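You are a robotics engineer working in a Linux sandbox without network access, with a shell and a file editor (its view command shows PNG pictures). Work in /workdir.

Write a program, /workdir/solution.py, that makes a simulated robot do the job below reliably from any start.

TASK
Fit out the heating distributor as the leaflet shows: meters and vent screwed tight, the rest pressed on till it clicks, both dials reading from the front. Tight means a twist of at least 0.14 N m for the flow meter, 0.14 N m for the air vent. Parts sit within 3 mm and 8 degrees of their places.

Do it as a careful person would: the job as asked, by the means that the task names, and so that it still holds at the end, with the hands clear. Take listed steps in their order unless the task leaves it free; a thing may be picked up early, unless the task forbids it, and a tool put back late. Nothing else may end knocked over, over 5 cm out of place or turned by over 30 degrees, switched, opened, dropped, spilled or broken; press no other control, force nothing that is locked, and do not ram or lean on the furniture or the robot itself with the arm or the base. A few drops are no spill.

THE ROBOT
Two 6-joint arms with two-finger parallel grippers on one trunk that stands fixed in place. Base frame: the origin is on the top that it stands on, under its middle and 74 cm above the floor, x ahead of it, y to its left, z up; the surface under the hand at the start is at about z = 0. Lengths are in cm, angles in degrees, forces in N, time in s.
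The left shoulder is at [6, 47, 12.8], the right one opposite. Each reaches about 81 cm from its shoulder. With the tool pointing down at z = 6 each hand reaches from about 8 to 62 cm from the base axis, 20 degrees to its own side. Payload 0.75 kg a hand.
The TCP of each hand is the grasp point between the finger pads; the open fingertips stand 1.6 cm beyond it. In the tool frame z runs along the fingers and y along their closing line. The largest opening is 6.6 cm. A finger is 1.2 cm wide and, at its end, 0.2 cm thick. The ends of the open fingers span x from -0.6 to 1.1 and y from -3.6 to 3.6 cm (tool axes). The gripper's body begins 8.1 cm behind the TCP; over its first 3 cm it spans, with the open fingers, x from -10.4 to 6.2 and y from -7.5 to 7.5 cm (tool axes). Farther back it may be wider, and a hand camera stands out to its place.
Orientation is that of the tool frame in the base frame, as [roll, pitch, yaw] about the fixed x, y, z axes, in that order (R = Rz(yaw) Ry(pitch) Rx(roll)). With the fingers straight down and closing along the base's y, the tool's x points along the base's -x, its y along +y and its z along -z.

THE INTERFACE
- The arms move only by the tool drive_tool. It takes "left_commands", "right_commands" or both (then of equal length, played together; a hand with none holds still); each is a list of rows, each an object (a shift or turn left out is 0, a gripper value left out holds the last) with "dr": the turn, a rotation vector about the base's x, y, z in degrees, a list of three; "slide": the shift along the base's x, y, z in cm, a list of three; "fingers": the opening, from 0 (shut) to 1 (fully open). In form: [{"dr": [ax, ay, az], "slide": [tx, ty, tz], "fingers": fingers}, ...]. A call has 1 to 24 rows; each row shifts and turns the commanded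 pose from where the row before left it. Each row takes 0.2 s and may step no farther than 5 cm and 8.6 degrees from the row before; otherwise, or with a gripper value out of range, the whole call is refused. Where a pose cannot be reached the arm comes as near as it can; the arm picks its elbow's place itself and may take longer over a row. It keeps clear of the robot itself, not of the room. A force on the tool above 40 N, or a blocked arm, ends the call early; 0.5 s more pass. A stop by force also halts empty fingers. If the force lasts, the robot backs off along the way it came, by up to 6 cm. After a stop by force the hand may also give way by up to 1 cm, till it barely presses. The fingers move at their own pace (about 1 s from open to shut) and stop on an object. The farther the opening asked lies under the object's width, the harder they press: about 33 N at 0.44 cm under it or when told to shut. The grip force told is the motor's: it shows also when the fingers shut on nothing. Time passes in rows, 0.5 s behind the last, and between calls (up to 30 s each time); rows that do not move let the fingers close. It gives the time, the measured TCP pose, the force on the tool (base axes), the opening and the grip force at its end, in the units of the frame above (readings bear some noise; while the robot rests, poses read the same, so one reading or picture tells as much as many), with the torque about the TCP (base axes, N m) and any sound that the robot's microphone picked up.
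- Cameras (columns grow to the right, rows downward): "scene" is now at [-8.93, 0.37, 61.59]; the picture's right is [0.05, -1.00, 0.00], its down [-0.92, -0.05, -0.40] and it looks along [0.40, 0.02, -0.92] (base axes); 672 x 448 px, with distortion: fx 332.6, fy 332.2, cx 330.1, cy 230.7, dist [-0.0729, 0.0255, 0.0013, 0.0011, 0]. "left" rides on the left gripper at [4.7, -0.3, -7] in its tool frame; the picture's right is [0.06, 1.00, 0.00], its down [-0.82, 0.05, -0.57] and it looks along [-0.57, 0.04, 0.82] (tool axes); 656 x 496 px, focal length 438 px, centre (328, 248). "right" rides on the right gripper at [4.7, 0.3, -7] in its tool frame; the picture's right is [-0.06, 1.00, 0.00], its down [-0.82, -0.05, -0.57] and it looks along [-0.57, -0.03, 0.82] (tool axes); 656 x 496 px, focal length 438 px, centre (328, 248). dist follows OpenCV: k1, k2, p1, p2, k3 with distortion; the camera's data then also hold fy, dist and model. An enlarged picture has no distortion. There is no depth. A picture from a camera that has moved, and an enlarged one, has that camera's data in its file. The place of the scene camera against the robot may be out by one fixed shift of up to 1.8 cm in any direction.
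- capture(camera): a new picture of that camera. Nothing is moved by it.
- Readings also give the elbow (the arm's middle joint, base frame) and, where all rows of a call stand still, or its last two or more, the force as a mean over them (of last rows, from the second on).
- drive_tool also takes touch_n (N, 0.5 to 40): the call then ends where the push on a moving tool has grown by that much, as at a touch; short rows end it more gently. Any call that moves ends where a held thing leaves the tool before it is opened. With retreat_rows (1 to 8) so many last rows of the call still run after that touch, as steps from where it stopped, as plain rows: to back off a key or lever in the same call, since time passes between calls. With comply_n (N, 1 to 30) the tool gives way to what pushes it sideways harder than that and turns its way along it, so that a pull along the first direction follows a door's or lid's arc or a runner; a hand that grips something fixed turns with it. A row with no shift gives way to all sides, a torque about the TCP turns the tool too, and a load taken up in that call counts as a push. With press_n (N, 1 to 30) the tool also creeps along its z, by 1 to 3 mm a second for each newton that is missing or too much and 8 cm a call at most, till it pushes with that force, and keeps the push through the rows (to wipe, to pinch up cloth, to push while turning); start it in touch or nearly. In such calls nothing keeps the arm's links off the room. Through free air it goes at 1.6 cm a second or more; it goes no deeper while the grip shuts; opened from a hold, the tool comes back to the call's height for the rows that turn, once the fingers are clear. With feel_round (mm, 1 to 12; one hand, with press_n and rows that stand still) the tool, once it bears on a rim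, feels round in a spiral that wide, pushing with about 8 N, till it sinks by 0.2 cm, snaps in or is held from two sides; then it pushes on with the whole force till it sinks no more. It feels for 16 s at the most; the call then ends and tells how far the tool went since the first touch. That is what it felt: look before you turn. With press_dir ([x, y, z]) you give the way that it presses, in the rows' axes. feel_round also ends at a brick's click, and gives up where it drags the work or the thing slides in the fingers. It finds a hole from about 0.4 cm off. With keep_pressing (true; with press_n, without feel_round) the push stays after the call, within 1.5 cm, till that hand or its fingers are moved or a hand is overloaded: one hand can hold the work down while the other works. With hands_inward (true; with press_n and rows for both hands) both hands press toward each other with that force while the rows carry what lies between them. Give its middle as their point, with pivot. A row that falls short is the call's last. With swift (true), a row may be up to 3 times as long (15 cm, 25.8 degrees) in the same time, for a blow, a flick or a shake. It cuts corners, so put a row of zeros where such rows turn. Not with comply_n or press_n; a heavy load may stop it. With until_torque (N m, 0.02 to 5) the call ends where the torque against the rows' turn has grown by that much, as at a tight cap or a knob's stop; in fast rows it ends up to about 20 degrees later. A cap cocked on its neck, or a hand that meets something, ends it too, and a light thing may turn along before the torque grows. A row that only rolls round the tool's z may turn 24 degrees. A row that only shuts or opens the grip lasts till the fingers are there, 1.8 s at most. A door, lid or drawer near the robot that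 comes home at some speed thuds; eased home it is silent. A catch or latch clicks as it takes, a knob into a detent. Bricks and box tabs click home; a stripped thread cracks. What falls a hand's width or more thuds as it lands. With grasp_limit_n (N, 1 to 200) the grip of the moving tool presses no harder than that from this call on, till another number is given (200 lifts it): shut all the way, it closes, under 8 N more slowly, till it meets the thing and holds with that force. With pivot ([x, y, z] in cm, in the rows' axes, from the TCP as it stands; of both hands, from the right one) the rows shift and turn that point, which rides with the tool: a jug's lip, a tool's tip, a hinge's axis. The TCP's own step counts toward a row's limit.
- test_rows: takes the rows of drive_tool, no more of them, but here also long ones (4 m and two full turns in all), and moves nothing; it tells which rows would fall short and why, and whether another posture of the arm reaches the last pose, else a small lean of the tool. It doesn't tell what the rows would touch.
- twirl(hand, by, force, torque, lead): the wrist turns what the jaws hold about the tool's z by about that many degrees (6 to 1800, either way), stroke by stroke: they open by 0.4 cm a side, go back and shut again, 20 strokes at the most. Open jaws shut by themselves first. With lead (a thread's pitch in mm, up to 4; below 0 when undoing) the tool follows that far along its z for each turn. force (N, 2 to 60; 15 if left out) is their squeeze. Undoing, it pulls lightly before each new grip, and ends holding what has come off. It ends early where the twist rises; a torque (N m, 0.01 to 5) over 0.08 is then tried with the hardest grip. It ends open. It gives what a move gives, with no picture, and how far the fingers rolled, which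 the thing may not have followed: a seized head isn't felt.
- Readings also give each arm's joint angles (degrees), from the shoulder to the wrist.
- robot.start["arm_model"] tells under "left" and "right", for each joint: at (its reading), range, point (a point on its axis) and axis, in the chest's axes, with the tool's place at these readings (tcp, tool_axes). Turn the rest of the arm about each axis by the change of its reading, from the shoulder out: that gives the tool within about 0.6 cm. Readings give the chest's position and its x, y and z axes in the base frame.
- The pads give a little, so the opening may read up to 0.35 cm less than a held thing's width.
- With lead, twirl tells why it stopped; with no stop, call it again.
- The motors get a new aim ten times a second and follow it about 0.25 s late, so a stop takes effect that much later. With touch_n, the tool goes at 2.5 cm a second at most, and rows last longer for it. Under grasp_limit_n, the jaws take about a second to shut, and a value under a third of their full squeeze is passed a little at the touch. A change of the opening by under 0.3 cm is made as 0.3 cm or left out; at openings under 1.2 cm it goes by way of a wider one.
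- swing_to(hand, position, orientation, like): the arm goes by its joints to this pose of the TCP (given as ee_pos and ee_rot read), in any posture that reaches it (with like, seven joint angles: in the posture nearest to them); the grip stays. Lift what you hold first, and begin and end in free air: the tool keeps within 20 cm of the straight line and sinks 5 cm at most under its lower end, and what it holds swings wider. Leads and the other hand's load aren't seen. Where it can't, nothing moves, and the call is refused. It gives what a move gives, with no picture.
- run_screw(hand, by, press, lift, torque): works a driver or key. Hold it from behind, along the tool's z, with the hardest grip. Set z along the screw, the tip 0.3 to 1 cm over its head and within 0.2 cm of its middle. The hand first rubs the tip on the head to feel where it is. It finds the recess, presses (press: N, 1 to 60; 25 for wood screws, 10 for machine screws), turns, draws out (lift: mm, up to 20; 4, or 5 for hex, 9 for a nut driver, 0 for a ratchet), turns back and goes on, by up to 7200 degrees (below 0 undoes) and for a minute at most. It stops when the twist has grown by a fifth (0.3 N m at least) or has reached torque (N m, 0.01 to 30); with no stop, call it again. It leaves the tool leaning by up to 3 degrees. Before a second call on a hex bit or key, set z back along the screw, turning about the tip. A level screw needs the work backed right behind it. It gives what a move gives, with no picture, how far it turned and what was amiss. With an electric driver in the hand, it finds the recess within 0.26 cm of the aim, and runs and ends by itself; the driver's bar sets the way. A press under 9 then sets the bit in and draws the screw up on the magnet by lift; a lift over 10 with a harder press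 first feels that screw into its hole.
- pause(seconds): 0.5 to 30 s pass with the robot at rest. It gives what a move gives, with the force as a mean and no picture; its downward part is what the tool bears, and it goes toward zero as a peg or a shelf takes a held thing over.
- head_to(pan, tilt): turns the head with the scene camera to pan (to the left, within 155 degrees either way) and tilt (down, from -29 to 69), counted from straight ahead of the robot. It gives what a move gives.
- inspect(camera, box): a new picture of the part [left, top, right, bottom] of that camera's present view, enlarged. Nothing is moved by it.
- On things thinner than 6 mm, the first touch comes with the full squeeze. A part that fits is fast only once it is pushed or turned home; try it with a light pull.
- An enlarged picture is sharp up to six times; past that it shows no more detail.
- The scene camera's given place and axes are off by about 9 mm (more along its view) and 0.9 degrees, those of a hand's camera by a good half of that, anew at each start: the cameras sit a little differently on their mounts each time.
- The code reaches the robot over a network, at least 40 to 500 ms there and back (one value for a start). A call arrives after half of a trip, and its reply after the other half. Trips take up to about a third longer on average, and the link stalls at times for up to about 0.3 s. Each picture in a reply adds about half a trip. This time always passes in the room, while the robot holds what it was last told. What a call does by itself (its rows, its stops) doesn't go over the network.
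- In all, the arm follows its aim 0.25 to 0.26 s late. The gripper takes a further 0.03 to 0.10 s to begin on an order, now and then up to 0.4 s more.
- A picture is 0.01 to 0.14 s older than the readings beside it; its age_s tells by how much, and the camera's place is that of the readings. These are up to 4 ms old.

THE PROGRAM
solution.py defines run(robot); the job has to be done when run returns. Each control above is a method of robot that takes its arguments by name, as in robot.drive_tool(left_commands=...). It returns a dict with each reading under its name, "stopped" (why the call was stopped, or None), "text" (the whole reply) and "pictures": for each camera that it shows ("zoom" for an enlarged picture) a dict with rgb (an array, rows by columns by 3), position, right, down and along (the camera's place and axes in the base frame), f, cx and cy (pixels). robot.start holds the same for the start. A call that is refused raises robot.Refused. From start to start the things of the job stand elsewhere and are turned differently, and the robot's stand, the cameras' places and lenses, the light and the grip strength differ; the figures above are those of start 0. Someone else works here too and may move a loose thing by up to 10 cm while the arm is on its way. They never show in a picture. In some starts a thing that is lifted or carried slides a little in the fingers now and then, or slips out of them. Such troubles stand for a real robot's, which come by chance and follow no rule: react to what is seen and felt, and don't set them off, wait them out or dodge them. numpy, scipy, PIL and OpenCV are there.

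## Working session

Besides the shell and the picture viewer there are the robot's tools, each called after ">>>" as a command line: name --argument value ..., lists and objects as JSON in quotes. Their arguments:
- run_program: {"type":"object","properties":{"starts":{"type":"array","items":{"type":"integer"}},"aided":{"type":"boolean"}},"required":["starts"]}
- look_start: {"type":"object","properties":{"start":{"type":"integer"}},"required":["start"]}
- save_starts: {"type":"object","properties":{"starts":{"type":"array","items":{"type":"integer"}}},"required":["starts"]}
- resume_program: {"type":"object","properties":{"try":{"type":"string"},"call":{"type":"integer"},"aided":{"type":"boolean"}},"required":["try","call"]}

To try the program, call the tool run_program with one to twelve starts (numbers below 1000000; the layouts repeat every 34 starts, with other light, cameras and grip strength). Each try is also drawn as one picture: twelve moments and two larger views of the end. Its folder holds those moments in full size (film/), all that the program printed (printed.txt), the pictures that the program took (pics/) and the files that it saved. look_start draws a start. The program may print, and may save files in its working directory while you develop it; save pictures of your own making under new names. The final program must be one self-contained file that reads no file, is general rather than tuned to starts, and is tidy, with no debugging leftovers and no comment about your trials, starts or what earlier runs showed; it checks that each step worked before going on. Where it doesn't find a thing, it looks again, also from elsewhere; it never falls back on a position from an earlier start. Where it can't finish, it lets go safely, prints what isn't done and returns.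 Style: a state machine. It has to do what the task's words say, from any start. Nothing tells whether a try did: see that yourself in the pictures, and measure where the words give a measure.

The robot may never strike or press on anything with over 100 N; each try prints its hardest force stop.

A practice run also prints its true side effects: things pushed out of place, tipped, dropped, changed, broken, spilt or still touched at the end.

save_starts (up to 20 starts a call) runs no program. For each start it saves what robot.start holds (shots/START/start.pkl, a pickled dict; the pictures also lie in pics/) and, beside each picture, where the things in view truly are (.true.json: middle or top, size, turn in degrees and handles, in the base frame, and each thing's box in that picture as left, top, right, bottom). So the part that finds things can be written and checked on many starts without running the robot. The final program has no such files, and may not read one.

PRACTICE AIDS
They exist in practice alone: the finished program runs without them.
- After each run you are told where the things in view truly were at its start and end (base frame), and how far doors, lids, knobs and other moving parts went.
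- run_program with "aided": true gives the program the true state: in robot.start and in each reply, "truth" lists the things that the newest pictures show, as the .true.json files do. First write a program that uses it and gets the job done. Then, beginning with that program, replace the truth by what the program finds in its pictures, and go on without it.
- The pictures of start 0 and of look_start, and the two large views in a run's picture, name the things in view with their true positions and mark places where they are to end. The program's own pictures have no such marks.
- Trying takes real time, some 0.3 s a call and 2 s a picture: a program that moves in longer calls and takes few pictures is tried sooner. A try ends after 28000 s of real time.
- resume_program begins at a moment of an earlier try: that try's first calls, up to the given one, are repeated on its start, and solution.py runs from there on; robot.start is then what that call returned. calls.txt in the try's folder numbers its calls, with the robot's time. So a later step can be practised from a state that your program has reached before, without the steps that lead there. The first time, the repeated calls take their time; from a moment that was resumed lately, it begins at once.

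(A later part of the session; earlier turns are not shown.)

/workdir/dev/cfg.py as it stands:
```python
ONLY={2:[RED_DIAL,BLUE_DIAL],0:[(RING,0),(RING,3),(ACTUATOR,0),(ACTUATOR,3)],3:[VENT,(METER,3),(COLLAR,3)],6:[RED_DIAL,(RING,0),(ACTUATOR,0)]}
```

```bash
cd /workdir && cat src/g_world.py src/h_planning.py
```

```text
# ----------------------------------------------------------------- the world

# How far a part may be from where it is thought to be, as shifts and turns.
ROUGHLY, NEARLY = [0.6, 0.6, 0.2, 6, 6, 6], [0.2, 0.2, 0.12, 3, 3, 3]


@dataclass(eq=False)
class Part:
    kind: Kind
    pose: np.ndarray        # in the base frame; on a seat, in the distributor's frame
    trust: float = 0.0
    seat: int = None
    home: bool = False
    turned: float = 0.0     # how far it has been screwed in


def rise_of(part):
    """How far a seated part is over home."""
    return part.pose[2, 3] - part.kind.seats[part.seat][2]


def tidied(kind, frame):
    """A part's pose with y level. Hoops are the same either way up, and what nearly stands, stands."""
    axis = frame[:3, 2] * (-1 if kind in HOOPS and frame[2, 2] < 0 else 1)
    tilt = angle(axis, Z)
    tilt = 0 if tilt < 3 else 180 if tilt > 177 else tilt
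    return pose(place(frame, kind.solid.middle)) @ about(2, bearing(axis)) @ about(1, tilt) @ pose(-kind.solid.middle)


class World:
    """Where things are, as far as the cameras have told."""

    def __init__(self, calibration):
        self.calibration = calibration
        self.parts = []
        self.blanks = []        # kinds and places where a near look found nothing
        self.leaflet = self.distributor = self.bench = self.ground = None

    def find_sites(self, view):
        """Finds the bench and the distributor in a scene view, and tells whether both are there."""
        balance(view, pose((32, 0, 0)), [])
        bench, bench_score = find_site(view, BENCH_MARKS, np.arange(-30, 31, 1.5))
        balance(view, bench, [])
        distributor, score = find_site(view, DISTRIBUTOR_MARKS, np.arange(0, 360, 3))
        if bench_score < 0.08 or score < 0.4:
            return False
        self.calibration.set_site(BENCH, bench, 2)
        self.calibration.set_site(DISTRIBUTOR, distributor, 2)
        found = self.learn_sites(view)
        self.find_leaflet(view)
        return found

    def learn_sites(self, view):
        found = self.calibration.see(view, DISTRIBUTOR)
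        self.calibration.see(view, BENCH, [Body(DISTRIBUTOR, self.calibration.site(DISTRIBUTOR))])
        self.distributor, self.bench = self.calibration.site(DISTRIBUTOR), self.calibration.site(BENCH)
        self.ground = Terrain([Body(block, self.bench) for block in BENCH.blocks])
        return found is not None

    def find_leaflet(self, view):
        self.leaflet, _ = find_site(view, LEAFLET_MARKS, bearing(self.bench[:3, 0]) + np.arange(-6, 6.1, 1.5))

    def seat(self, kind, index):
        return self.distributor @ pose(kind.seats[index])

    def pose_of(self, part):
        return part.pose if part.seat is None else self.distributor @ part.pose

    def middle_of(self, part):
        return place(self.pose_of(part), part.kind.solid.middle)

    def grasp_frame(self, part):
        """The pose to grasp a part at: square on its seat, or else no lower than on the ground."""
        if part.seat is not None:
            return self.seat(part.kind, part.seat) @ pose(Z * np.clip(rise_of(part), 0, part.kind.entry))
        holes = place(self.bench, np.reshape(part.kind.holes, (-1, 3)))
        if np.any(length(holes - part.pose[:3, 3]) < 0.9):
            return part.pose
        sunk = -self.ground.headroom(place(part.pose, part.kind.solid.skin(0.5)), -0.4)
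        return shifted(part.pose, Z * np.clip(sunk, 0, 0.25))

    def loose(self, kind):
        return [part for part in self.parts if part.kind is kind and part.seat is None]

    def seated(self, kind, index):
        return next((part for part in self.parts if part.kind is kind and part.seat == index), None)

    def is_home(self, kind, index):
        return any(part.home for part in self.parts if part.kind is kind and part.seat == index)

    def bodies_of(self, parts):
        return [Body(part.kind.solid, self.pose_of(part)) for part in parts]

    def bodies(self, but=()):
        """Everything that stands on the bench and the table."""
        return [Body(DISTRIBUTOR, self.distributor), *(Body(block, self.distributor) for block in DISTRIBUTOR_FEET),
                *(Body(block, self.leaflet) for block in LEAFLET), *(Body(block, np.eye(4)) for block in STANDS),
                *self.bodies_of(part for part in self.parts if part not in but)]

    def terrain(self, but=()):
        return Terrain([*self.bodies(but), Body(POST, np.eye(4)), *(Body(block, self.bench) for block in BENCH.blocks)])

    def occluders(self, but=()):
        return [Body(DISTRIBUTOR, self.distributor), *(Body(block, self.bench) for block in BENCH.blocks),
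                *self.bodies_of(part for part in self.parts if part not in but)]

    def prepare(self, view):
        """Balances a view's colours and learns where the distributor is now, if that shows."""
        balance(view, self.bench, self.bodies())
        self.calibration.loosen(DISTRIBUTOR, 0.12)
        fit = self.calibration.see(view, DISTRIBUTOR, self.bodies_of(self.parts))
        if fit:
            self.distributor = self.calibration.site(DISTRIBUTOR) if view.source[0] == "scene" else fit.pose
        return fit

    def track(self, view, kind, frame, prior, but=()):
        """A part's sighting near where it is expected, or None."""
        others = self.occluders(but)
        sighting = judged(view, kind, view.locate(kind.solid, frame, prior, others), others, in_front=True)
        return sighting if believable(sighting) else None

    def spot(self, view, part, spread, afresh=False):
        """Looks for a part near its place and takes over what is seen; `afresh`, however it may be turned."""
        kind = part.kind
        frame = self.pose_of(part)
        found = [self.track(view, kind, frame, certainty(spread, pivot=frame[:3, :3] @ kind.solid.middle), [part])]
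        if afresh and part.seat is None:
            fresh = sight(view, kind, self.middle_of(part), self.bench, self.ground, self.bodies([part]))
            found.append(fresh and self.track(view, kind, fresh.pose, certainty(NEARLY), [part]))
        best = max(filter(None, found), key=merit, default=None)
        if best:
            part.trust = quality(best) + 0.3
            part.pose = tidied(kind, best.pose) if part.seat is None else inverse(self.distributor) @ best.pose
        return best is not None

    def forget(self, part):
        self.parts.remove(part)
        self.blanks.append((part.kind, self.middle_of(part)))

    def is_gone(self, view, part):
        """Whether the part's place shows clearly, and without it."""
        fit = Fit(self.pose_of(part), 1.0, 0, None)
        sighting = judged(view, part.kind, fit, self.occluders([part]), in_front=True)
        return sighting.share > 0.6 and sighting.agreement < 0.35

    def missing(self, kind):
        return len(kind.seats) - sum(part.kind is kind for part in self.parts)

    def check_neighbours(self, view, part):
        """Brings the loose parts round this one up to date, and notices ones that were hidden."""
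        for other in list(self.parts):
            near = other.seat is None and other is not part and length(self.middle_of(other) - self.middle_of(part)) < 12
            if near and not self.spot(view, other, ROUGHLY) and self.is_gone(view, other):
                self.parts.remove(other)
        self.survey(view, [kind for kind in KINDS if self.missing(kind) > 0], known=self.parts)

    def survey(self, view, kinds=KINDS, known=()):
        """Takes in the loose parts that a view shows, leaving the `known` ones as they are."""
        unsure = [part for part in self.parts if part.seat is None and part not in known]
        sightings = find_parts(view, kinds, self.bench, self.ground, self.bodies(unsure))
        for kind in kinds:
            fresh = [Part(kind, tidied(kind, found.pose), quality(found)) for found in sightings if found.kind is kind]
            for part in fresh:
                part.trust -= 0.3 * sum(blank is kind and length(point - self.middle_of(part)) < 1.5
                                        for blank, point in self.blanks)
            for part in self.loose(kind):
                twin = next((new for new in fresh if length(self.middle_of(new) - self.middle_of(part)) < 2), None)
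                if twin:
                    twin.trust = max(twin.trust, part.trust)
                if part in unsure and (twin or self.is_gone(view, part)):
                    self.parts.remove(part)
                elif twin:
                    fresh.remove(twin)
            self.parts += [part for part in fresh if part.trust > 1.15]
            doubtful = sorted((part for part in self.loose(kind) if part not in known), key=lambda part: part.trust)
            for part in doubtful[:max(-self.missing(kind), 0)]:
                self.parts.remove(part)


# ------------------------------------------------------------------ planning
# A grasp is the tool's pose in the part's frame. It leans from the part's axis about the line
# that the fingers close along; spun about that axis, it is the same grasp.

LEANS = np.arange(-180, 180, 5.0)
STAND_OFF = 7.0
FINGER_POINTS = np.vstack([lattice(FINGER_CORNERS, (12, 2, 4)),
                           lattice(box((1.2, 2.75), (0.4, 4.2), (-8.1, -4.1)).corners, (2, 4, 3))])
BODY_POINTS = np.vstack([lattice(block.corners, 2 + (np.ptp(block.corners, axis=0) / 2.2).astype(int))
                         for block in HAND_BLOCKS])
# How wide a gap the fingers leave round a part, how far they then keep from other things, and what that costs.
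FINGER_ROOM = ((0.55, 0.4, 0), (0.45, 0.2, 0.5), (0.35, 0, 1.5), (0.2, 0, 3))
SET_DOWN_COST, REGRASP_COST = 2.0, 1.2
SPOT_AREAS = ((20, 0), (12, 0), (19, 8), (19, -8), (11, 9), (11, -9), (24, 22), (24, -22), (31, 35), (31, -35))

Stance = namedtuple("Stance", "cost hand tool opening")


def finger_points(opening):
    points = FINGER_POINTS + Y * opening / 2
    return np.vstack([points, points * [1, -1, 1]])


def backed_off(tool, distance):
    return tool @ pose(-Z * distance)


@functools.cache
def grasps_of(kind):
    height, depth, offset, floor = kind.grip
    grasps = pose(Z * height) @ about(1, LEANS) @ POINTING_DOWN @ pose((-offset, 0, depth - FINGERTIP))
    lowest = place_all(grasps, FINGER_CORNERS[:2])[..., 2].min(1)
    grasps[:, 2, 3] += np.maximum(floor - lowest, 0) * (np.abs(LEANS) <= 65)
    return grasps


def strain(hand, tools):
    """What it costs the arm to take up these poses."""
    joints = joints_for(hand, tools)
    margins = joint_margins(joints)
    cost = 2 * np.sum(ramp(margins, 14, 0) ** 2, -1) + np.abs(joints[..., 3]) / 250 + np.abs(joints[..., 5]) / 600
    return np.where(margins.min(-1) > 3, cost, np.inf)


def crowding(terrain, kind, tools):
    """What the things round the hand cost at these poses, and how far it may open there."""
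    cost, opening = np.full(len(tools), np.inf), np.zeros(len(tools))
    left = np.flatnonzero(terrain.headroom(place_all(tools, finger_points(2 * kind.radius + 0.3))) > 0.05)
    body = place_all(tools[left], np.vstack([BODY_POINTS, BODY_POINTS[::3] - Z * STAND_OFF]))
    clear = terrain.headroom(body, 0.8) > 0.5
    left, snug = left[clear], 1.5 * ramp(terrain.headroom(body[clear], 1.6), 1.6, 0.4)
    for gap, margin, price in FINGER_ROOM:
        clear = terrain.headroom(place_all(tools[left], finger_points(2 * (kind.radius + gap))), margin) > 0.05
        cost[left[clear]], opening[left[clear]] = price + snug[clear], 2 * (kind.radius + gap)
        left, snug = left[~clear], snug[~clear]
    sight_line = line((4.7, 0, -7 - STAND_OFF), (0, 0, 0), 0.7)
    return cost + 1.5 * (terrain.headroom(place_all(tools, sight_line)) < 0), opening


def rated(hand, kind, frame, grasps, terrain, step=10):
    """Costs, tool poses and openings for grasps (rows) spun round a part's axis (columns)."""
    tools = frame @ about(2, np.arange(0, 360, step)) @ grasps[:, None]
    slant, cant = angle(tools[..., :3, 2], -Z), np.degrees(np.abs(np.arcsin(np.clip(tools[..., 2, 1], -1, 1))))
    cost, opening = np.where((slant < 76) & (cant < 41), (slant / 40) ** 2 + (cant / 15) ** 2, np.inf), 0 * slant
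    live = np.isfinite(cost)
    cost[live] += (strain(hand, tools[live]) + strain(hand, shifted(tools[live], 1.5 * Z))) / 2
    live = np.isfinite(cost)
    if live.any():
        extra, opening[live] = crowding(terrain, kind, tools[live])
        cost[live] += extra
    return cost, tools, opening


def longest_stroke(hand, cost, tools):
    """The indices of the longest clockwise run of spins that the arm can turn through."""
    joints, count = joints_for(hand, tools), len(tools)
    usable = np.isfinite(cost) & (cost < cost.min() + 2)
    best, run = [], []
    for index in np.arange(2 * count, 0, -1) % count:
        if not usable[index] or (run and np.abs(joints[index] - joints[run[-1]]).max() > 35):
            run = []
        if usable[index]:
            run.append(index)
            best = max(best, run[:], key=len)
    return best[:count]


def driving_costs(hand, kind, seat, terrain):
    """What it costs with each grasp to screw or press a part home."""
    costs = np.full(len(LEANS), np.inf)
    near = np.flatnonzero(np.abs(LEANS) <= 35)
    for index, cost, tools in zip(near, *rated(hand, kind, seat, grasps_of(kind)[near], terrain)[:2]):
        if kind in TURNED:
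            stroke = longest_stroke(hand, cost, tools)
            if len(stroke) > 4:
                costs[index] = cost[stroke].mean() + 25 / len(stroke) + (LEANS[index] / 10) ** 2
        else:
            costs[index] = cost.min() + (LEANS[index] / 12) ** 2
    return costs


def flat_spots(terrain, ground, reach):
    """One place in each area where the ground is flat and bare that far round."""
    ring = np.vstack([about(2, np.arange(0, 360, 10))[:, :3, 0] * radius for radius in line(0, reach, 0.5)])
    for area in SPOT_AREAS:
        points = np.pad(area + grid(*[np.arange(-4.5, 5, 1.5)] * 2).reshape(-1, 2), ((0, 0), (0, 1)))
        points[:, 2] = ground.height(points)
        around = points[:, None] + ring
        flat = (np.abs(terrain.height(around) - points[:, 2:]).max(1) < 0.1) & (points[:, 2] < BOARD_TOP + 0.1)
        if flat.any():
            clutter = np.mean(terrain.height(points[:, None] + 2 * ring * [1, 1, 0]) > BOARD_TOP + 0.1, 1)
            yield points[flat][np.argmin((length(points[:, :2] - area) + 25 * clutter)[flat])]


def resting_poses(kind, terrain, ground, lying):
    """Poses to set a part down in on its way, each with the risk that it doesn't stay so."""
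    skin, risk = kind.solid.skin(0.5), 2.0 if kind in THREADED else 0.5 if kind in DIALS else 0.0
    found = [(pose(point), risk) for point in flat_spots(terrain, ground, kind.radius + 1.2)]
    for point in flat_spots(terrain, ground, kind.solid.size + 0.8) if lying else ():
        for heading in range(0, 360, 30):
            frame = pose(point) @ about(2, heading) @ about(1, 90) @ pose(-Z * kind.grip.height)
            found.append((shifted(frame, Z * (point[2] - place(frame, skin)[:, 2].min())), 1.0))
    return found


def squared_up(grasp):
    """The same grasp, spun so that the fingers close along the part's y."""
    return about(2, 90 - bearing(grasp[:3, 1])) @ grasp


class Plan:
    """The cheapest ways to bring a part of some kind home in one seat, by way of the table if need be."""

    def __init__(self, world, kind, index):
        self.world, self.kind, self.index, self.grasps = world, kind, index, grasps_of(kind)
        terrain = self.terrain()
        self.driving = {hand: driving_costs(hand, kind, self.seat, terrain) for hand in HANDS}
        self.regrasp = REGRASP_COST + min(costs.min() for costs in self.driving.values())
        self.finishing = {hand: np.minimum(self.driving[hand] + (np.inf if kind in TURNED else 0), self.regrasp)
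                          for hand in HANDS}
        self.onward = {hand: rated(hand, kind, self.seat, self.grasps, terrain, 20)[0].min(1) + self.finishing[hand]
                       for hand in HANDS}
        self.spots = []
        if not world.seated(kind, index):
            self.add_spots(terrain, any(part.pose[2, 2] < 0.5 for part in world.loose(kind)))

    @property
    def seat(self):
        return self.world.seat(self.kind, self.index)

    def terrain(self, part=None):
        return self.world.terrain([part, self.world.seated(self.kind, self.index)])

    def add_spots(self, terrain, lying):
        """Works out what it costs to go on from each place where a part could be set down."""
        poses = resting_poses(self.kind, terrain, self.world.ground, lying)
        costs = np.reshape([[rated(hand, self.kind, frame, self.grasps, terrain, 30)[0].min(1) for hand in HANDS]
                            for frame, _ in poses], (len(poses), len(HANDS), len(LEANS)))
        direct = onward = np.array([self.onward[hand] for hand in HANDS])
        for _ in range(3):
            values = np.add((costs + onward).min((1, 2)), [risk for _, risk in poses]) + SET_DOWN_COST
            onward = np.minimum(direct, (costs + values[:, None, None]).min(0, initial=np.inf))
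        self.onward = dict(zip(HANDS, onward))
        self.spots = [(frame, value) for (frame, _), value in zip(poses, values) if np.isfinite(value)]

    def best_pick(self, part, arms):
        """The cheapest way to take hold of a part, with the cost of all that follows."""
        terrain, frame, choices = self.terrain(part), self.world.grasp_frame(part), []
        for hand, arm in arms.items():
            cost, tools, opening = rated(hand, self.kind, frame, self.grasps, terrain)
            cost += (self.onward if part.seat is None else self.driving)[hand][:, None]
            cost += 0.3 * ramp(np.abs(joints_for(hand, tools) - arm.joints).max(-1), 5, 40)
            best = np.unravel_index(cost.argmin(), cost.shape)
            choices.append(Stance(cost[best], hand, tools[best], opening[best]))
        return min(choices, key=lambda stance: stance.cost)

    def best_drop(self, part, arm, grasp, seat_allowed=True):
        """The cheapest place for a held part: the part's pose there, whether that's the seat, and the stance."""
        terrain, choices = self.terrain(part), []
        targets = [(self.seat, self.finishing[arm.hand][nearest_lean(grasp)], True)] if seat_allowed else []
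        targets += [(frame, value, False) for frame, value in self.spots
                    if terrain.headroom(place(frame, self.kind.solid.skin(0.5)), 0.8) > -0.1]
        for frame, value, is_seat in targets:
            (cost,), (tools,), (opening,) = rated(arm.hand, self.kind, frame, grasp[None], terrain)
            cost += value + 0.3 * ramp(np.abs(joints_for(arm.hand, tools) - arm.joints).max(-1), 5, 40)
            best = cost.argmin()
            choices.append((Stance(cost[best], arm.hand, tools[best], opening[best]), is_seat))
        return min(choices, key=lambda choice: choice[0].cost, default=(Stance(np.inf, None, None, None), False))

    def best_stroke(self, part):
        """The hand, the grasp, the clockwise run of spins and the opening to turn a seated part with."""
        hand = min(HANDS, key=lambda hand: self.driving[hand].min())
        grasp = self.grasps[self.driving[hand].argmin()]
        (cost,), (tools,), (opening,) = rated(hand, self.kind, self.seat, grasp[None], self.terrain(part))
        run = longest_stroke(hand, cost, tools)
        return hand, grasp, 10.0 * (run[0] - np.arange(len(run))), opening[run].min()


def nearest_lean(grasp):
    return np.abs(wrap(LEANS - np.degrees(np.arctan2(grasp[2, 0], -grasp[2, 2])))).argmin()


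def way(hand, joints, goal, points, terrain):
    """A path of joint angles to a tool pose that keeps these points of the hand clear, as low as may be."""
    start, choices = tool_at(hand, joints), []
    for height, detour in itertools.product((0, 5, 8, 11, 14, 17, 20, 24, 28), (False, True)):
        up, over = (shifted(tool, Z * max(0, height - place(tool, points)[:, 2].min())) for tool in (start, goal))
        stops = [joints_toward(hand, up), joints_toward(hand, over)]
        if detour:
            middle = (stops[0] + stops[1]) / 2
            bent = joints_for(hand, pose((*SHOULDER[hand][:2], height + 4)) @ pose(36 * X) @ POINTING_DOWN)
            stops.insert(1, np.r_[middle[0], bent[1:5], middle[5]])
        trail = np.vstack([line(a, b, 2.5) for a, b in zip(stops, stops[1:])])
        room = terrain.headroom(place_all(tool_at(hand, trail), points), 1.4).min()
        choices.append((room, [*straight(hand, start, up), *stops[1:], *straight(hand, over, goal)]))
        if room > 1.5:
            break
    return max(choices, key=lambda choice: choice[0])[1]


def looking_at(hand, point, distance, spin=0, lean=0):
    """A tool pose from which the hand's camera sees a point, leaning outward."""
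    facing = pose(point) @ about(2, bearing(np.subtract(point, SHOULDER[hand])) + spin) @ about(1, -lean)
    return within_reach(hand, facing @ POINTING_DOWN @ pose((0.3 * distance - 4.7, 0, 7 - 0.95 * distance)))
```

```bash
cd /workdir && cat src/d_kinematics.py src/e_arm.py dev/hook.py
```

```text
# ---------------------------------------------------------------- kinematics
# Joints: waist, shoulder, elbow, forearm roll, wrist pitch, wrist roll.

HANDS = ("left", "right")
SHOULDER = {"left": np.array([6, 47, 12.8]), "right": np.array([6, -47, 12.8])}
UPPER_ARM, FOREARM, HAND_LENGTH, UPPER_ARM_BEND = 30.585, 30.0, 19.97, 11.227
WRIST_REACH = 60.05
JOINT_LOW = np.array([-170, -98, 22, -165, 8, -168])
JOINT_HIGH = np.array([170, 66, 172, 165, 121, 168])
POINTING_DOWN = about(1, 180)


def links(hand, joints):
    """The poses of elbow, wrist and tool, for one set of joint angles or many."""
    q = np.moveaxis(np.asarray(joints, float), -1, 0)
    elbow = pose(SHOULDER[hand]) @ about(2, q[0]) @ about(1, q[1] + UPPER_ARM_BEND) @ pose(Z * UPPER_ARM)
    wrist = elbow @ about(1, q[2] - 90 - UPPER_ARM_BEND) @ pose(X * FOREARM) @ about(0, q[3])
    return elbow, wrist, wrist @ about(1, q[4] + 90) @ about(2, q[5]) @ pose(Z * HAND_LENGTH)


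def tool_at(hand, joints):
    return links(hand, joints)[2]


def joints_for(hand, tool):
    """The elbow-up joint angles for tool poses; out of reach, the elbow comes out straight."""
    wrist = tool[..., :3, 3] - HAND_LENGTH * tool[..., :3, 2] - SHOULDER[hand]
    span = length(wrist)
    rise = np.arccos(np.clip((UPPER_ARM ** 2 + span ** 2 - FOREARM ** 2) / (2 * UPPER_ARM * span), -1, 1))
    fold = np.arccos(np.clip((span ** 2 - UPPER_ARM ** 2 - FOREARM ** 2) / (2 * UPPER_ARM * FOREARM), -1, 1))
    waist = bearing(wrist)
    shoulder = angle(wrist, Z) - np.degrees(rise) - UPPER_ARM_BEND
    elbow = np.degrees(fold) + UPPER_ARM_BEND
    rest = np.swapaxes(about(2, waist) @ about(1, shoulder + elbow), -1, -2) @ tool
    roll = np.degrees(np.arctan2(rest[..., 1, 2], rest[..., 0, 2]))
    pitch = np.degrees(np.arccos(np.clip(rest[..., 2, 2], -1, 1)))
    spin = np.degrees(np.arctan2(rest[..., 2, 1], -rest[..., 2, 0]))
    return np.stack([waist, shoulder, elbow, roll, pitch, spin], -1)


def joint_margins(joints):
    return np.minimum(joints - JOINT_LOW, JOINT_HIGH - joints)


def within_reach(hand, tool):
    """A tool pose, leaned outward about its TCP if the wrist can't get there otherwise."""
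    out = tool[:3, 3] - SHOULDER[hand]
    widest = (out @ out + HAND_LENGTH ** 2 - WRIST_REACH ** 2) / (2 * length(out) * HAND_LENGTH)
    excess = angle(tool[:3, 2], out) - np.degrees(np.arccos(np.clip(widest, -1, 1)))
    return nudged(tool, np.r_[0, 0, 0, unit(np.cross(tool[:3, 2], out)) * max(excess, 0)])


def joints_toward(hand, tool):
    """Joint angles for a tool pose, or for one near it that the arm can take up."""
    return np.clip(joints_for(hand, within_reach(hand, tool)), JOINT_LOW, JOINT_HIGH)


def straight(hand, start, goal):
    """Joint angles that lead the tool along a straight line."""
    twist = twist_to(start, goal)
    count = int(max(length(twist[:3]) / 2, length(twist[3:]) / 7)) + 1
    return [joints_toward(hand, nudged(start, twist * (k + 1) / count)) for k in range(count)]


def jacobian(hand, joints):
    """The tool's twist per degree of each joint."""
    tools = tool_at(hand, joints + np.vstack([np.zeros(6), np.eye(6) * 0.01]))
    return np.array([twist_to(tools[0], tool) for tool in tools[1:]]).T / 0.01


def read_pose(reply, hand):
    axes = Rotation.from_euler("xyz", reply[hand + "_ee_rot"], degrees=True).as_matrix()
    return pose(reply[hand + "_ee_pos"], axes)


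def camera_pose(picture):
    u, _, vt = np.linalg.svd(np.array([picture["right"], picture["down"], picture["along"]]).T)
    return pose(picture["position"], u @ vt)


# --------------------------------------------------------------- calibration

class Calibration:
    """A Kalman filter over what is unknown at a start, fed by pictures of known shapes.

    Its state holds each arm's joint offsets and camera mount error, the scene camera's
    error, and the x, y and yaw of the distributor and of the bench.
    """

    OFFSETS = {"left": slice(0, 6), "right": slice(6, 12)}
    MOUNT = {"left": slice(12, 18), "right": slice(18, 24), "scene": slice(24, 30)}
    SITE = {DISTRIBUTOR: slice(30, 33), BENCH: slice(33, 36)}
    NOISE = {DISTRIBUTOR: np.diag(np.square([0.02, 0.02, 0.03, 0.07, 0.07, 0.07])),
             BENCH: np.diag(np.square([0.1, 0.1, 0.15, 0.3, 0.3, 0.2]))}

    def __init__(self, start):
        joints, mount = [0.7, 0.7, 0.8, 2.2, 2.2, 2.5], [0.5] * 3 + [0.35] * 3
        self.state = np.zeros(36)
        self.spread = np.diag(np.square(joints * 2 + mount * 2 + [1.2] * 3 + [0.7] * 3 + [2.0] * 6))
        self.nominal = {hand: inverse(read_pose(start, hand)) @ camera_pose(start["pictures"][hand])
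                        for hand in HANDS}

    def offsets(self, hand):
        return self.state[self.OFFSETS[hand]]

    def mount(self, hand, state=None):
        return nudged(self.nominal[hand], (self.state if state is None else state)[self.MOUNT[hand]])

    def camera(self, name, told, state=None):
        """A camera's true pose from its arm's read joints or, for the scene camera, its told pose."""
        state = self.state if state is None else state
        if name == "scene":
            return told @ nudged(np.eye(4), state[self.MOUNT[name]])
        return tool_at(name, told + state[self.OFFSETS[name]]) @ self.mount(name, state)

    def site(self, solid, state=None):
        x, y, yaw = (self.state if state is None else state)[self.SITE[solid]]
        return pose((x, y, 0)) @ about(2, yaw)

    def set_site(self, solid, frame, doubt):
        index = self.SITE[solid]
        self.state[index] = *frame[:2, 3], bearing(frame[:3, 0])
        self.spread[index] = self.spread[:, index] = 0
        self.loosen(solid, doubt)

    def loosen(self, solid, doubt):
        """Allows for a solid having shifted by about this much."""
        self.spread[self.SITE[solid], self.SITE[solid]] += np.diag(np.square([doubt, doubt, 2 * doubt]))

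    def slopes(self, predict, state):
        base = predict(state)
        turns = np.array([predict(state + step) for step in np.eye(len(state)) * 1e-4])
        spin = Rotation.from_matrix(turns[:, :3, :3] @ base[:3, :3].T).as_rotvec(degrees=True)
        return base, np.c_[turns[:, :3, 3] - base[:3, 3], spin].T / 1e-4

    def observe(self, view, solid, predict, noise, others=(), least=0.55, start=None):
        """Fits a solid whose apparent pose depends on the state, and learns from the fit."""
        expected, slopes = self.slopes(predict, self.state)
        prior = np.linalg.inv(4 * (slopes @ self.spread @ slopes.T + noise))
        fit = view.locate(solid, expected, prior, others, start)
        if fit.support < least or fit.count < 100:
            return None
        noise = noise + np.linalg.inv(fit.information + 1e-3 * np.eye(6))
        state = self.state
        for _ in range(3):
            surprise = twist_to(expected, fit.pose) + slopes @ (state - self.state)
            weight = np.linalg.inv(slopes @ self.spread @ slopes.T + noise)
            gain = self.spread @ slopes.T @ weight
            state, shrink = self.state + gain @ surprise, gain @ slopes
            if np.abs(gain @ surprise).max() < 0.2:
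                break
            expected, slopes = self.slopes(predict, state)
        if surprise @ weight @ surprise > (200 if fit.support > 0.68 and fit.count > 500 else 40):
            return None
        self.state, self.spread = state, self.spread - shrink @ self.spread
        self.spread = (self.spread + self.spread.T) / 2
        return fit

    def see(self, view, solid, others=()):
        """Learns from the distributor or the bench in a view, and gives its pose as that view has it."""
        camera = view.camera
        to_origin = lever(self.site(solid)[:3, 3] - view.at_height(view.centre, PORT_TOP))
        fit = self.observe(view, solid,
                           lambda state: camera @ inverse(self.camera(*view.source, state)) @ self.site(solid, state),
                           to_origin @ self.NOISE[solid] @ to_origin.T, others)
        view.camera = self.camera(*view.source)
        return fit and fit._replace(pose=view.camera @ inverse(camera) @ fit.pose)

    def view(self, picture, name, told, opening=None):
        view = View(picture, self.camera(name, told), (name, told))
        if name != "scene":
            view.riders = finger_bodies(inverse(self.mount(name)), opening)
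        return view

    def see_fingers(self, picture, hand):
        """Learns the camera's place on the hand from the edges of the dark, open fingers."""
        view = View(picture, self.mount(hand))
        points, tangents = OPEN_FINGER_EDGES.points[::9], OPEN_FINGER_EDGES.tangents[::9]
        pixels, normals, _ = view.outline(np.eye(4), points, tangents)
        normals *= np.where(view.bare(view.eye + view.rays(pixels + 40 * normals), finger_bodies(np.eye(4), FULL_OPENING)),
                            1, -1)[:, None]
        slopes = np.dstack(np.gradient(cv2.GaussianBlur(view.tone.mean(2), (0, 0), 4), axis=(1, 0)))
        slopes = np.pad(slopes / (length(slopes)[..., None] + 0.03), ((1, 1), (1, 1), (0, 0)))
        shifts = np.array(list(itertools.product(np.arange(-2.1, 2.11, 0.12), repeat=3)))
        pixels = np.clip(view.pixels(points + shifts[:, None]) + 1.5, 0, view.size + 1).astype(int)
        best = shifts[np.sum(slopes[pixels[..., 1], pixels[..., 0]] * normals, (1, 2)).argmax()]
        start = view.refine(OPEN_FINGER_EDGES, pose(best), certainty([0.3] * 6), widths=(8, 6, 4, 2)).pose
        return self.observe(view, OPEN_FINGER_EDGES, lambda state: view.camera @ inverse(self.mount(hand, state)),
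                            np.diag(np.square([0.02, 0.02, 0.04, 0.2, 0.2, 0.2])), least=0.8, start=start)


# ------------------------------------------------------------------- the arm

STIFFNESS = np.radians([43, 265, 227, 10.4, 37, 10.4]) * 100    # N cm per degree of each joint
HAND_WEIGHT = 6.5
ROW_SHIFT, ROW_TURN, CALL_ROWS = 4.0, 8.3, 24


class Mishap(Exception):
    """A step didn't go as it should."""


def joint_loads(hand, joints, force, point):
    """The torque in N cm that each joint needs for the tool to put a force on a point."""
    slopes = jacobian(hand, joints)
    return np.degrees(slopes[:3].T @ force) + slopes[3:].T @ np.cross(point - tool_at(hand, joints)[:3, 3], force)


def lag(hand, joints, ways):
    """By how much the command leads each joint when that last moved this way (-1 to 1)."""
    elbow, wrist, tool = links(hand, joints)
    out, hand_middle = about(2, joints[0])[:3, 0], wrist[:3, 3] * 0.55 + tool[:3, 3] * 0.45
    masses = ((0.8, SHOULDER[hand] * 0.3 + elbow[:3, 3] * 0.7), (0.75, (elbow + wrist)[:3, 3] / 2), (0.7, hand_middle))
    load = sum(0.0981 * mass * (centre - SHOULDER[hand]) @ out for mass, centre in masses)
    sag = wrist[:3, :2].T @ np.cross(hand_middle - wrist[:3, 3], HAND_WEIGHT * Z) / STIFFNESS[3:5]
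    middle = np.array([0, -0.19 * load, -0.43, *sag, 0])
    return middle + ways * np.array([0.13, 0.56 + 0.1 * load, 0.43, 0.17, 0.23, 0.16])


class Arm:
    """Moves one arm in true joint angles, allowing for its offsets, sag and friction."""

    def __init__(self, robot, hand, calibration):
        self.robot, self.hand, self.calibration = robot, hand, calibration
        self.sounds = ""
        self.note(robot.start)
        self.resume()

    def note(self, reply):
        self.read = joints_for(self.hand, read_pose(reply, self.hand))
        self.opening, self.torque = reply[self.hand + "_width"], np.array(reply[self.hand + "_torque"])
        self.sounds += str(reply.get("heard") or "")

    def resume(self):
        """Takes the command to be where the arm stands, as it is at the start and after a stop."""
        self.command = tool_at(self.hand, self.read + lag(self.hand, self.read, np.zeros(6)))

    @property
    def joints(self):
        return self.read + self.calibration.offsets(self.hand)

    @property
    def tool(self):
        return tool_at(self.hand, self.joints)

    def send(self, rows, **options):
        reply = self.robot.drive_tool(**{self.hand + "_commands": rows}, **options)
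        self.note(reply)
        if reply["stopped"]:
            self.resume()
            raise Mishap(reply["stopped"])

    def drive(self, commands, opening=None):
        """Leads the command through these poses."""
        rows, last = [], self.command
        for goal in commands:
            twist = twist_to(last, goal)
            count = int(max(length(twist[:3]) / ROW_SHIFT, length(twist[3:]) / ROW_TURN)) + 1
            rows += [{"slide": (twist[:3] / count).tolist(), "dr": (twist[3:] / count).tolist()} for _ in range(count)]
            last = goal
        if opening is not None:
            rows[0]["fingers"] = min(opening / FULL_OPENING, 1.0)
        for first in range(0, len(rows), CALL_ROWS):
            self.send(rows[first:first + CALL_ROWS])
        self.command = last

    def follow(self, path, opening=None, pace=1.0, free=True):
        """Runs through true joint angles. In `free` air it learns from where the arm comes to rest."""
        path = np.vstack([self.joints, path]) - self.calibration.offsets(self.hand)
        commands = []
        for a, b in zip(path, path[1:]):
            ways = np.clip((b - a) / 0.08, -1, 1)
            trail = tool_at(self.hand, np.linspace(a, b, 5))
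            twists = np.array([twist_to(p, q) for p, q in zip(trail, trail[1:])])
            count = max(length(twists[:, :3]).sum() / ROW_SHIFT, length(twists[:, 3:]).sum() / ROW_TURN) / pace
            stops = np.linspace(a, b, int(1.1 * count) + 2)[1:]
            commands += [tool_at(self.hand, stop + lag(self.hand, stop, ways)) for stop in stops]
        self.drive(commands, opening)
        if free:
            moved = np.abs(path[-1] - path[-2]) > 0.3
            self.command = tool_at(self.hand, joints_for(self.hand, self.command) + 0.6 * moved * (self.read - path[-1]))

    def glide(self, *goals, **options):
        """Moves the tool along straight lines through true poses."""
        legs = zip((self.tool, *goals), goals)
        self.follow([joints for start, goal in legs for joints in straight(self.hand, start, goal)], **options)

    def miss(self, goal):
        """How far the tool is from a pose, a degree counting as a millimetre."""
        twist = twist_to(self.tool, within_reach(self.hand, goal))
        return max(length(twist[:3]), length(twist[3:]) / 10)

    def settle(self, goal, tolerance=0.08, tries=5):
        for _ in range(tries):
            if self.miss(goal) > tolerance:
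                self.glide(goal)

    def push(self, goal, force, point):
        """Holds the tool at a pose while it puts a force on a point, winding the joints up to match."""
        joints = joints_for(self.hand, goal) - self.calibration.offsets(self.hand)
        wind = joint_loads(self.hand, joints, force, point) / STIFFNESS
        self.drive([tool_at(self.hand, joints + wind + lag(self.hand, joints, np.clip(wind / 0.2, -1, 1)))])

    def open(self, opening):
        self.send([{"fingers": min(opening / FULL_OPENING, 1.0)}])

    def shut(self, force):
        self.send([{"fingers": 0.0}], grasp_limit_n=force)

    def look(self):
        reply = self.robot.capture(camera=self.hand)
        self.sounds += str(reply.get("heard") or "")
        return self.calibration.view(reply["pictures"][self.hand], self.hand, self.read, self.opening)




# ======== dev hook
import os, sys, time, traceback, resource
np.set_printoptions(precision=2, suppress=True, linewidth=200)
LOG = open('log.txt', 'w')
def log(*a): print(*a, file=LOG, flush=True)
class Spy:
    def __init__(s, r): s.r = r; s.start = r.start; s.Refused = r.Refused; s.n = 0; s.t = 0; s.truth = r.start.get('truth'); s.last = r.start; s.said = ''
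    def __getattr__(s, name):
        def call(**k):
            x = getattr(s.r, name)(**k); s.n += 1; s.t = x.get('time_s', s.t); s.truth = x.get('truth', s.truth)
            if 'left_width' in x: s.last = x
            extra = [l for l in x['text'].split('\n') if l.strip() and not l.startswith(('left_', 'right_', 'time_s', 'chest', 'head pan', 'stops so far', 'left joints', 'right joints'))]
            if extra and (name == 'drive_tool' or x.get('heard')): log('  #%d' % s.n, name, '|'.join(extra)[:300])
            return x
        return call
J = [None]
def rel_truth(kind, p):
    R = J[0].robot
    if not R.truth: return ''
    D = [t for t in R.truth if t['name'] == 'heating distributor'][0]; G = J[0].calibration.site(DISTRIBUTOR) @ inverse(pose([*D['centre'][:2], 0]) @ about(2, D['yaw']))
    L = [t for t in R.truth if t['name'] == kind.name and length(place(G, t['centre']) - p) < 2]
    return ' TRUE %s tilt %s yaw %s z %s' % (place(G, L[0]['centre']) - p, L[0]['tilt'], L[0]['yaw'], L[0]['foot_top_z']) if L else ''
def draw(v, solid, T, img, col, others=()):
    P, _ = v.open_edges(solid, T, others)
    for u in v.pixels(place(T, P))[::2]: cv2.circle(img, (int(u[0] * 16), int(u[1] * 16)), 10, col, -1, cv2.LINE_AA, 4)
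def snap(view, tag):
    W = J[0].world; img = np.clip(view.rgb / max(1, view.gain[1]) if view.source[0] == 'scene' else view.rgb, 0, 255).astype(np.uint8)
    if view.source[0] == 'scene':
        for p in W.parts: draw(view, p.kind.solid, W.pose_of(p), img, (0, 255, 0))
    else:
        p = J[0].part
        if p: draw(view, p.kind.solid, W.pose_of(p), img, (0, 255, 0), W.occluders([p]))
    cv2.putText(img, '%d %s' % (J[0].robot.n, tag), (5, 22), 0, 0.7, (255, 255, 0), 2); cv2.imwrite('v%04d.jpg' % J[0].robot.n, img[..., ::-1], [cv2.IMWRITE_JPEG_QUALITY, 80])
def wrap_(cls, name, after=None, before=None):
    f = getattr(cls, name)
    @functools.wraps(f)
    def g(self, *a, **k):
        c = before(self, *a, **k) if before else None
        r = f(self, *a, **k)
        if after: after(self, r, c, *a, **k)
        return r
    setattr(cls, name, g)
def head(name):
    def b(j):
        p = j.part; s = j.stance
        log('%s #%d t%.0f cpu%.0f' % (name.upper(), j.robot.n, j.robot.t, time.process_time()), j.task and (j.task[0].name, j.task[1]), j.arm.hand, 'sb%.1f' % j.setbacks[j.task],
            *(['at', j.world.middle_of(p), 'tilt %.0f' % angle(j.world.pose_of(p)[:3, 2], Z), 'cost %.1f' % s.cost, s.hand, 'slant %.0f' % angle(s.tool[:3, 2], -Z), 'open %.1f' % s.opening] if p and s and s.tool is not None and name in ('approach', 'pick', 'perch', 'set_down') else []))
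    return b
for n in 'get_bearings choose search approach lost pick carry put_away set_down perch press turn screw face recover finish inspect_work'.split():
    if hasattr(Job, n): wrap_(Job, n, before=head(n))
LAST = [None]
_judged = judged
def judged(*a, **k):
    LAST[0] = r = _judged(*a, **k); return r
def sq(s): return 'sup %.2f agr %.2f shr %.2f' % (s.support, s.agreement, s.share) if s else '-'
def a_spot(W, r, c, view, part, *a, **k):
    if part is J[0].part:
        f = W.pose_of(part); log('   spot #%d' % J[0].robot.n, r, sq(LAST[0]), 'moved', W.middle_of(part) - c[0], '%.0f' % angle(f[:3, 2], c[1]), 'tilt %.0f' % angle(f[:3, 2], Z), *(['seat', part.pose[:3, 3] - part.kind.seats[part.seat]] if part.seat is not None else []), rel_truth(part.kind, W.middle_of(part))); snap(view, 'spot %s' % r)
wrap_(World, 'spot', a_spot, lambda W, view, part, *a, **k: (W.middle_of(part), W.pose_of(part)[:3, 2]))
def a_prep(W, r, c, view):
    d = twist_to(c, W.distributor)
    if r and (length(d[:3]) > 0.15 or r.support < 0.6): log('   D', '%.2f' % r.support, r.count, d)
    if not r and length(J[0].arm.tool[:3, 3] - W.distributor[:3, 3]) < 22 and J[0].arm.tool[2, 3] > 10: log('   D none')
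wrap_(World, 'prepare', a_prep, lambda W, view: W.distributor)
def a_surv(W, r, c, view, kinds=KINDS, **k):
    if view.source[0] == 'scene' or len(W.parts) != c: log('   survey', view.source[0], [len(W.loose(k)) for k in ALL], 'missing', [W.missing(k) for k in ALL]); snap(view, 'survey')
wrap_(World, 'survey', a_surv, lambda W, *a, **k: len(W.parts))
def a_hold(j, r, c, view, slack):
    a, b = inverse(c), inverse(j.grasp); m = j.part.kind.grip.height * Z
    log('   hold #%d' % j.robot.n, r, sq(LAST[0]), 'moved', place(b, m) - place(a, m), 'turn %.1f' % angle(a[:3, 2], b[:3, 2]), 'grip', place(b, m), 'w %.2f' % j.arm.opening, rel_truth(j.part.kind, j.world.middle_of(j.part))); snap(view, 'hold %s' % r)
wrap_(Job, 'check_hold', a_hold, lambda j, *a: j.grasp)
def armstate(a):
    r = J[0].robot.last; return 'F %s T %s w %.2f/%.0f' % (r[a.hand + '_force'], r[a.hand + '_torque'], a.opening, r[a.hand + '_gripper_force'])
def seatstate(j):
    T = inverse(j.plan.seat) @ j.arm.tool @ inverse(j.grasp); return 'rel %s %s' % (T[:3, 3], np.degrees(T[:2, 2]))
wrap_(Job, 'rise', lambda j, r, c: log('   rise', seatstate(j), armstate(j.arm)))
wrap_(Arm, 'push', lambda a, r, c, goal, force, point: log('   push', force[2], seatstate(J[0]) if J[0].grasp is not None else '', armstate(a)))
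wrap_(Arm, 'shut', lambda a, r, c, force: log('   shut #%d' % J[0].robot.n, 'tool moved', twist_to(c, a.tool), armstate(a)), lambda a, f: a.tool)
wrap_(Arm, 'settle', lambda a, r, c, goal, *x: log('   settle', J[0].robot.n - c, twist_to(a.tool, goal)), lambda *x: J[0].robot.n)
wrap_(Job, 'sweep', lambda j, r, c, frame, grasp, start, end, *a, **k: j.grasp is not None and log('   sweep %.0f>%.0f' % (start, end), 'turned %.0f' % j.part.turned, 'off', twist_to(frame @ about(2, end) @ grasp, j.arm.tool)[:3], armstate(j.arm)))
wrap_(Job, 'misturn', lambda j, r, c, view: (log('   misturn', r), snap(view, 'misturn %s' % r)))
wrap_(Job, 'after', before=lambda j, state, m: log('MISHAP #%d' % j.robot.n, state.__name__, m))
LAGS = []
wrap_(Arm, 'follow', lambda a, r, c, path, *x, **k: k.get('free', True) and LAGS.append((a.hand, path[-1], a.joints, c)), lambda a, *x, **k: a.joints)
ALL = KINDS
def run(robot):
    import pickle, glob
    cfg = {}; exec(open('/workdir/dev/cfg.py').read(), globals(), cfg)
    start = next((int(f.split('/')[-2]) for f in glob.glob('/workdir/shots/*/start.pkl') if cfg['ONLY'].get(int(f.split('/')[-2])) and np.array_equal(pickle.load(open(f, 'rb'))['pictures']['left']['rgb'][::40, ::40], robot.start['pictures']['left']['rgb'][::40, ::40])), None)
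    J[0] = job = Job(Spy(robot))
    if start is not None:
        keep = cfg['ONLY'][start]
        for k in ALL:
            for i in range(len(k.seats)):
                if k not in keep and (k, i) not in keep: job.setbacks[k, i] = 99
    try: job.run()
    except Exception: log(traceback.format_exc()); print('CRASH', traceback.format_exc()[-400:])
    log('END #%d t%.0f cpu%.0f mem%d' % (job.robot.n, job.robot.t, time.process_time(), resource.getrusage(resource.RUSAGE_SELF).ru_maxrss / 1024), job.calibration.state)
    pickle.dump(LAGS, open('lags.pkl', 'wb'))
```

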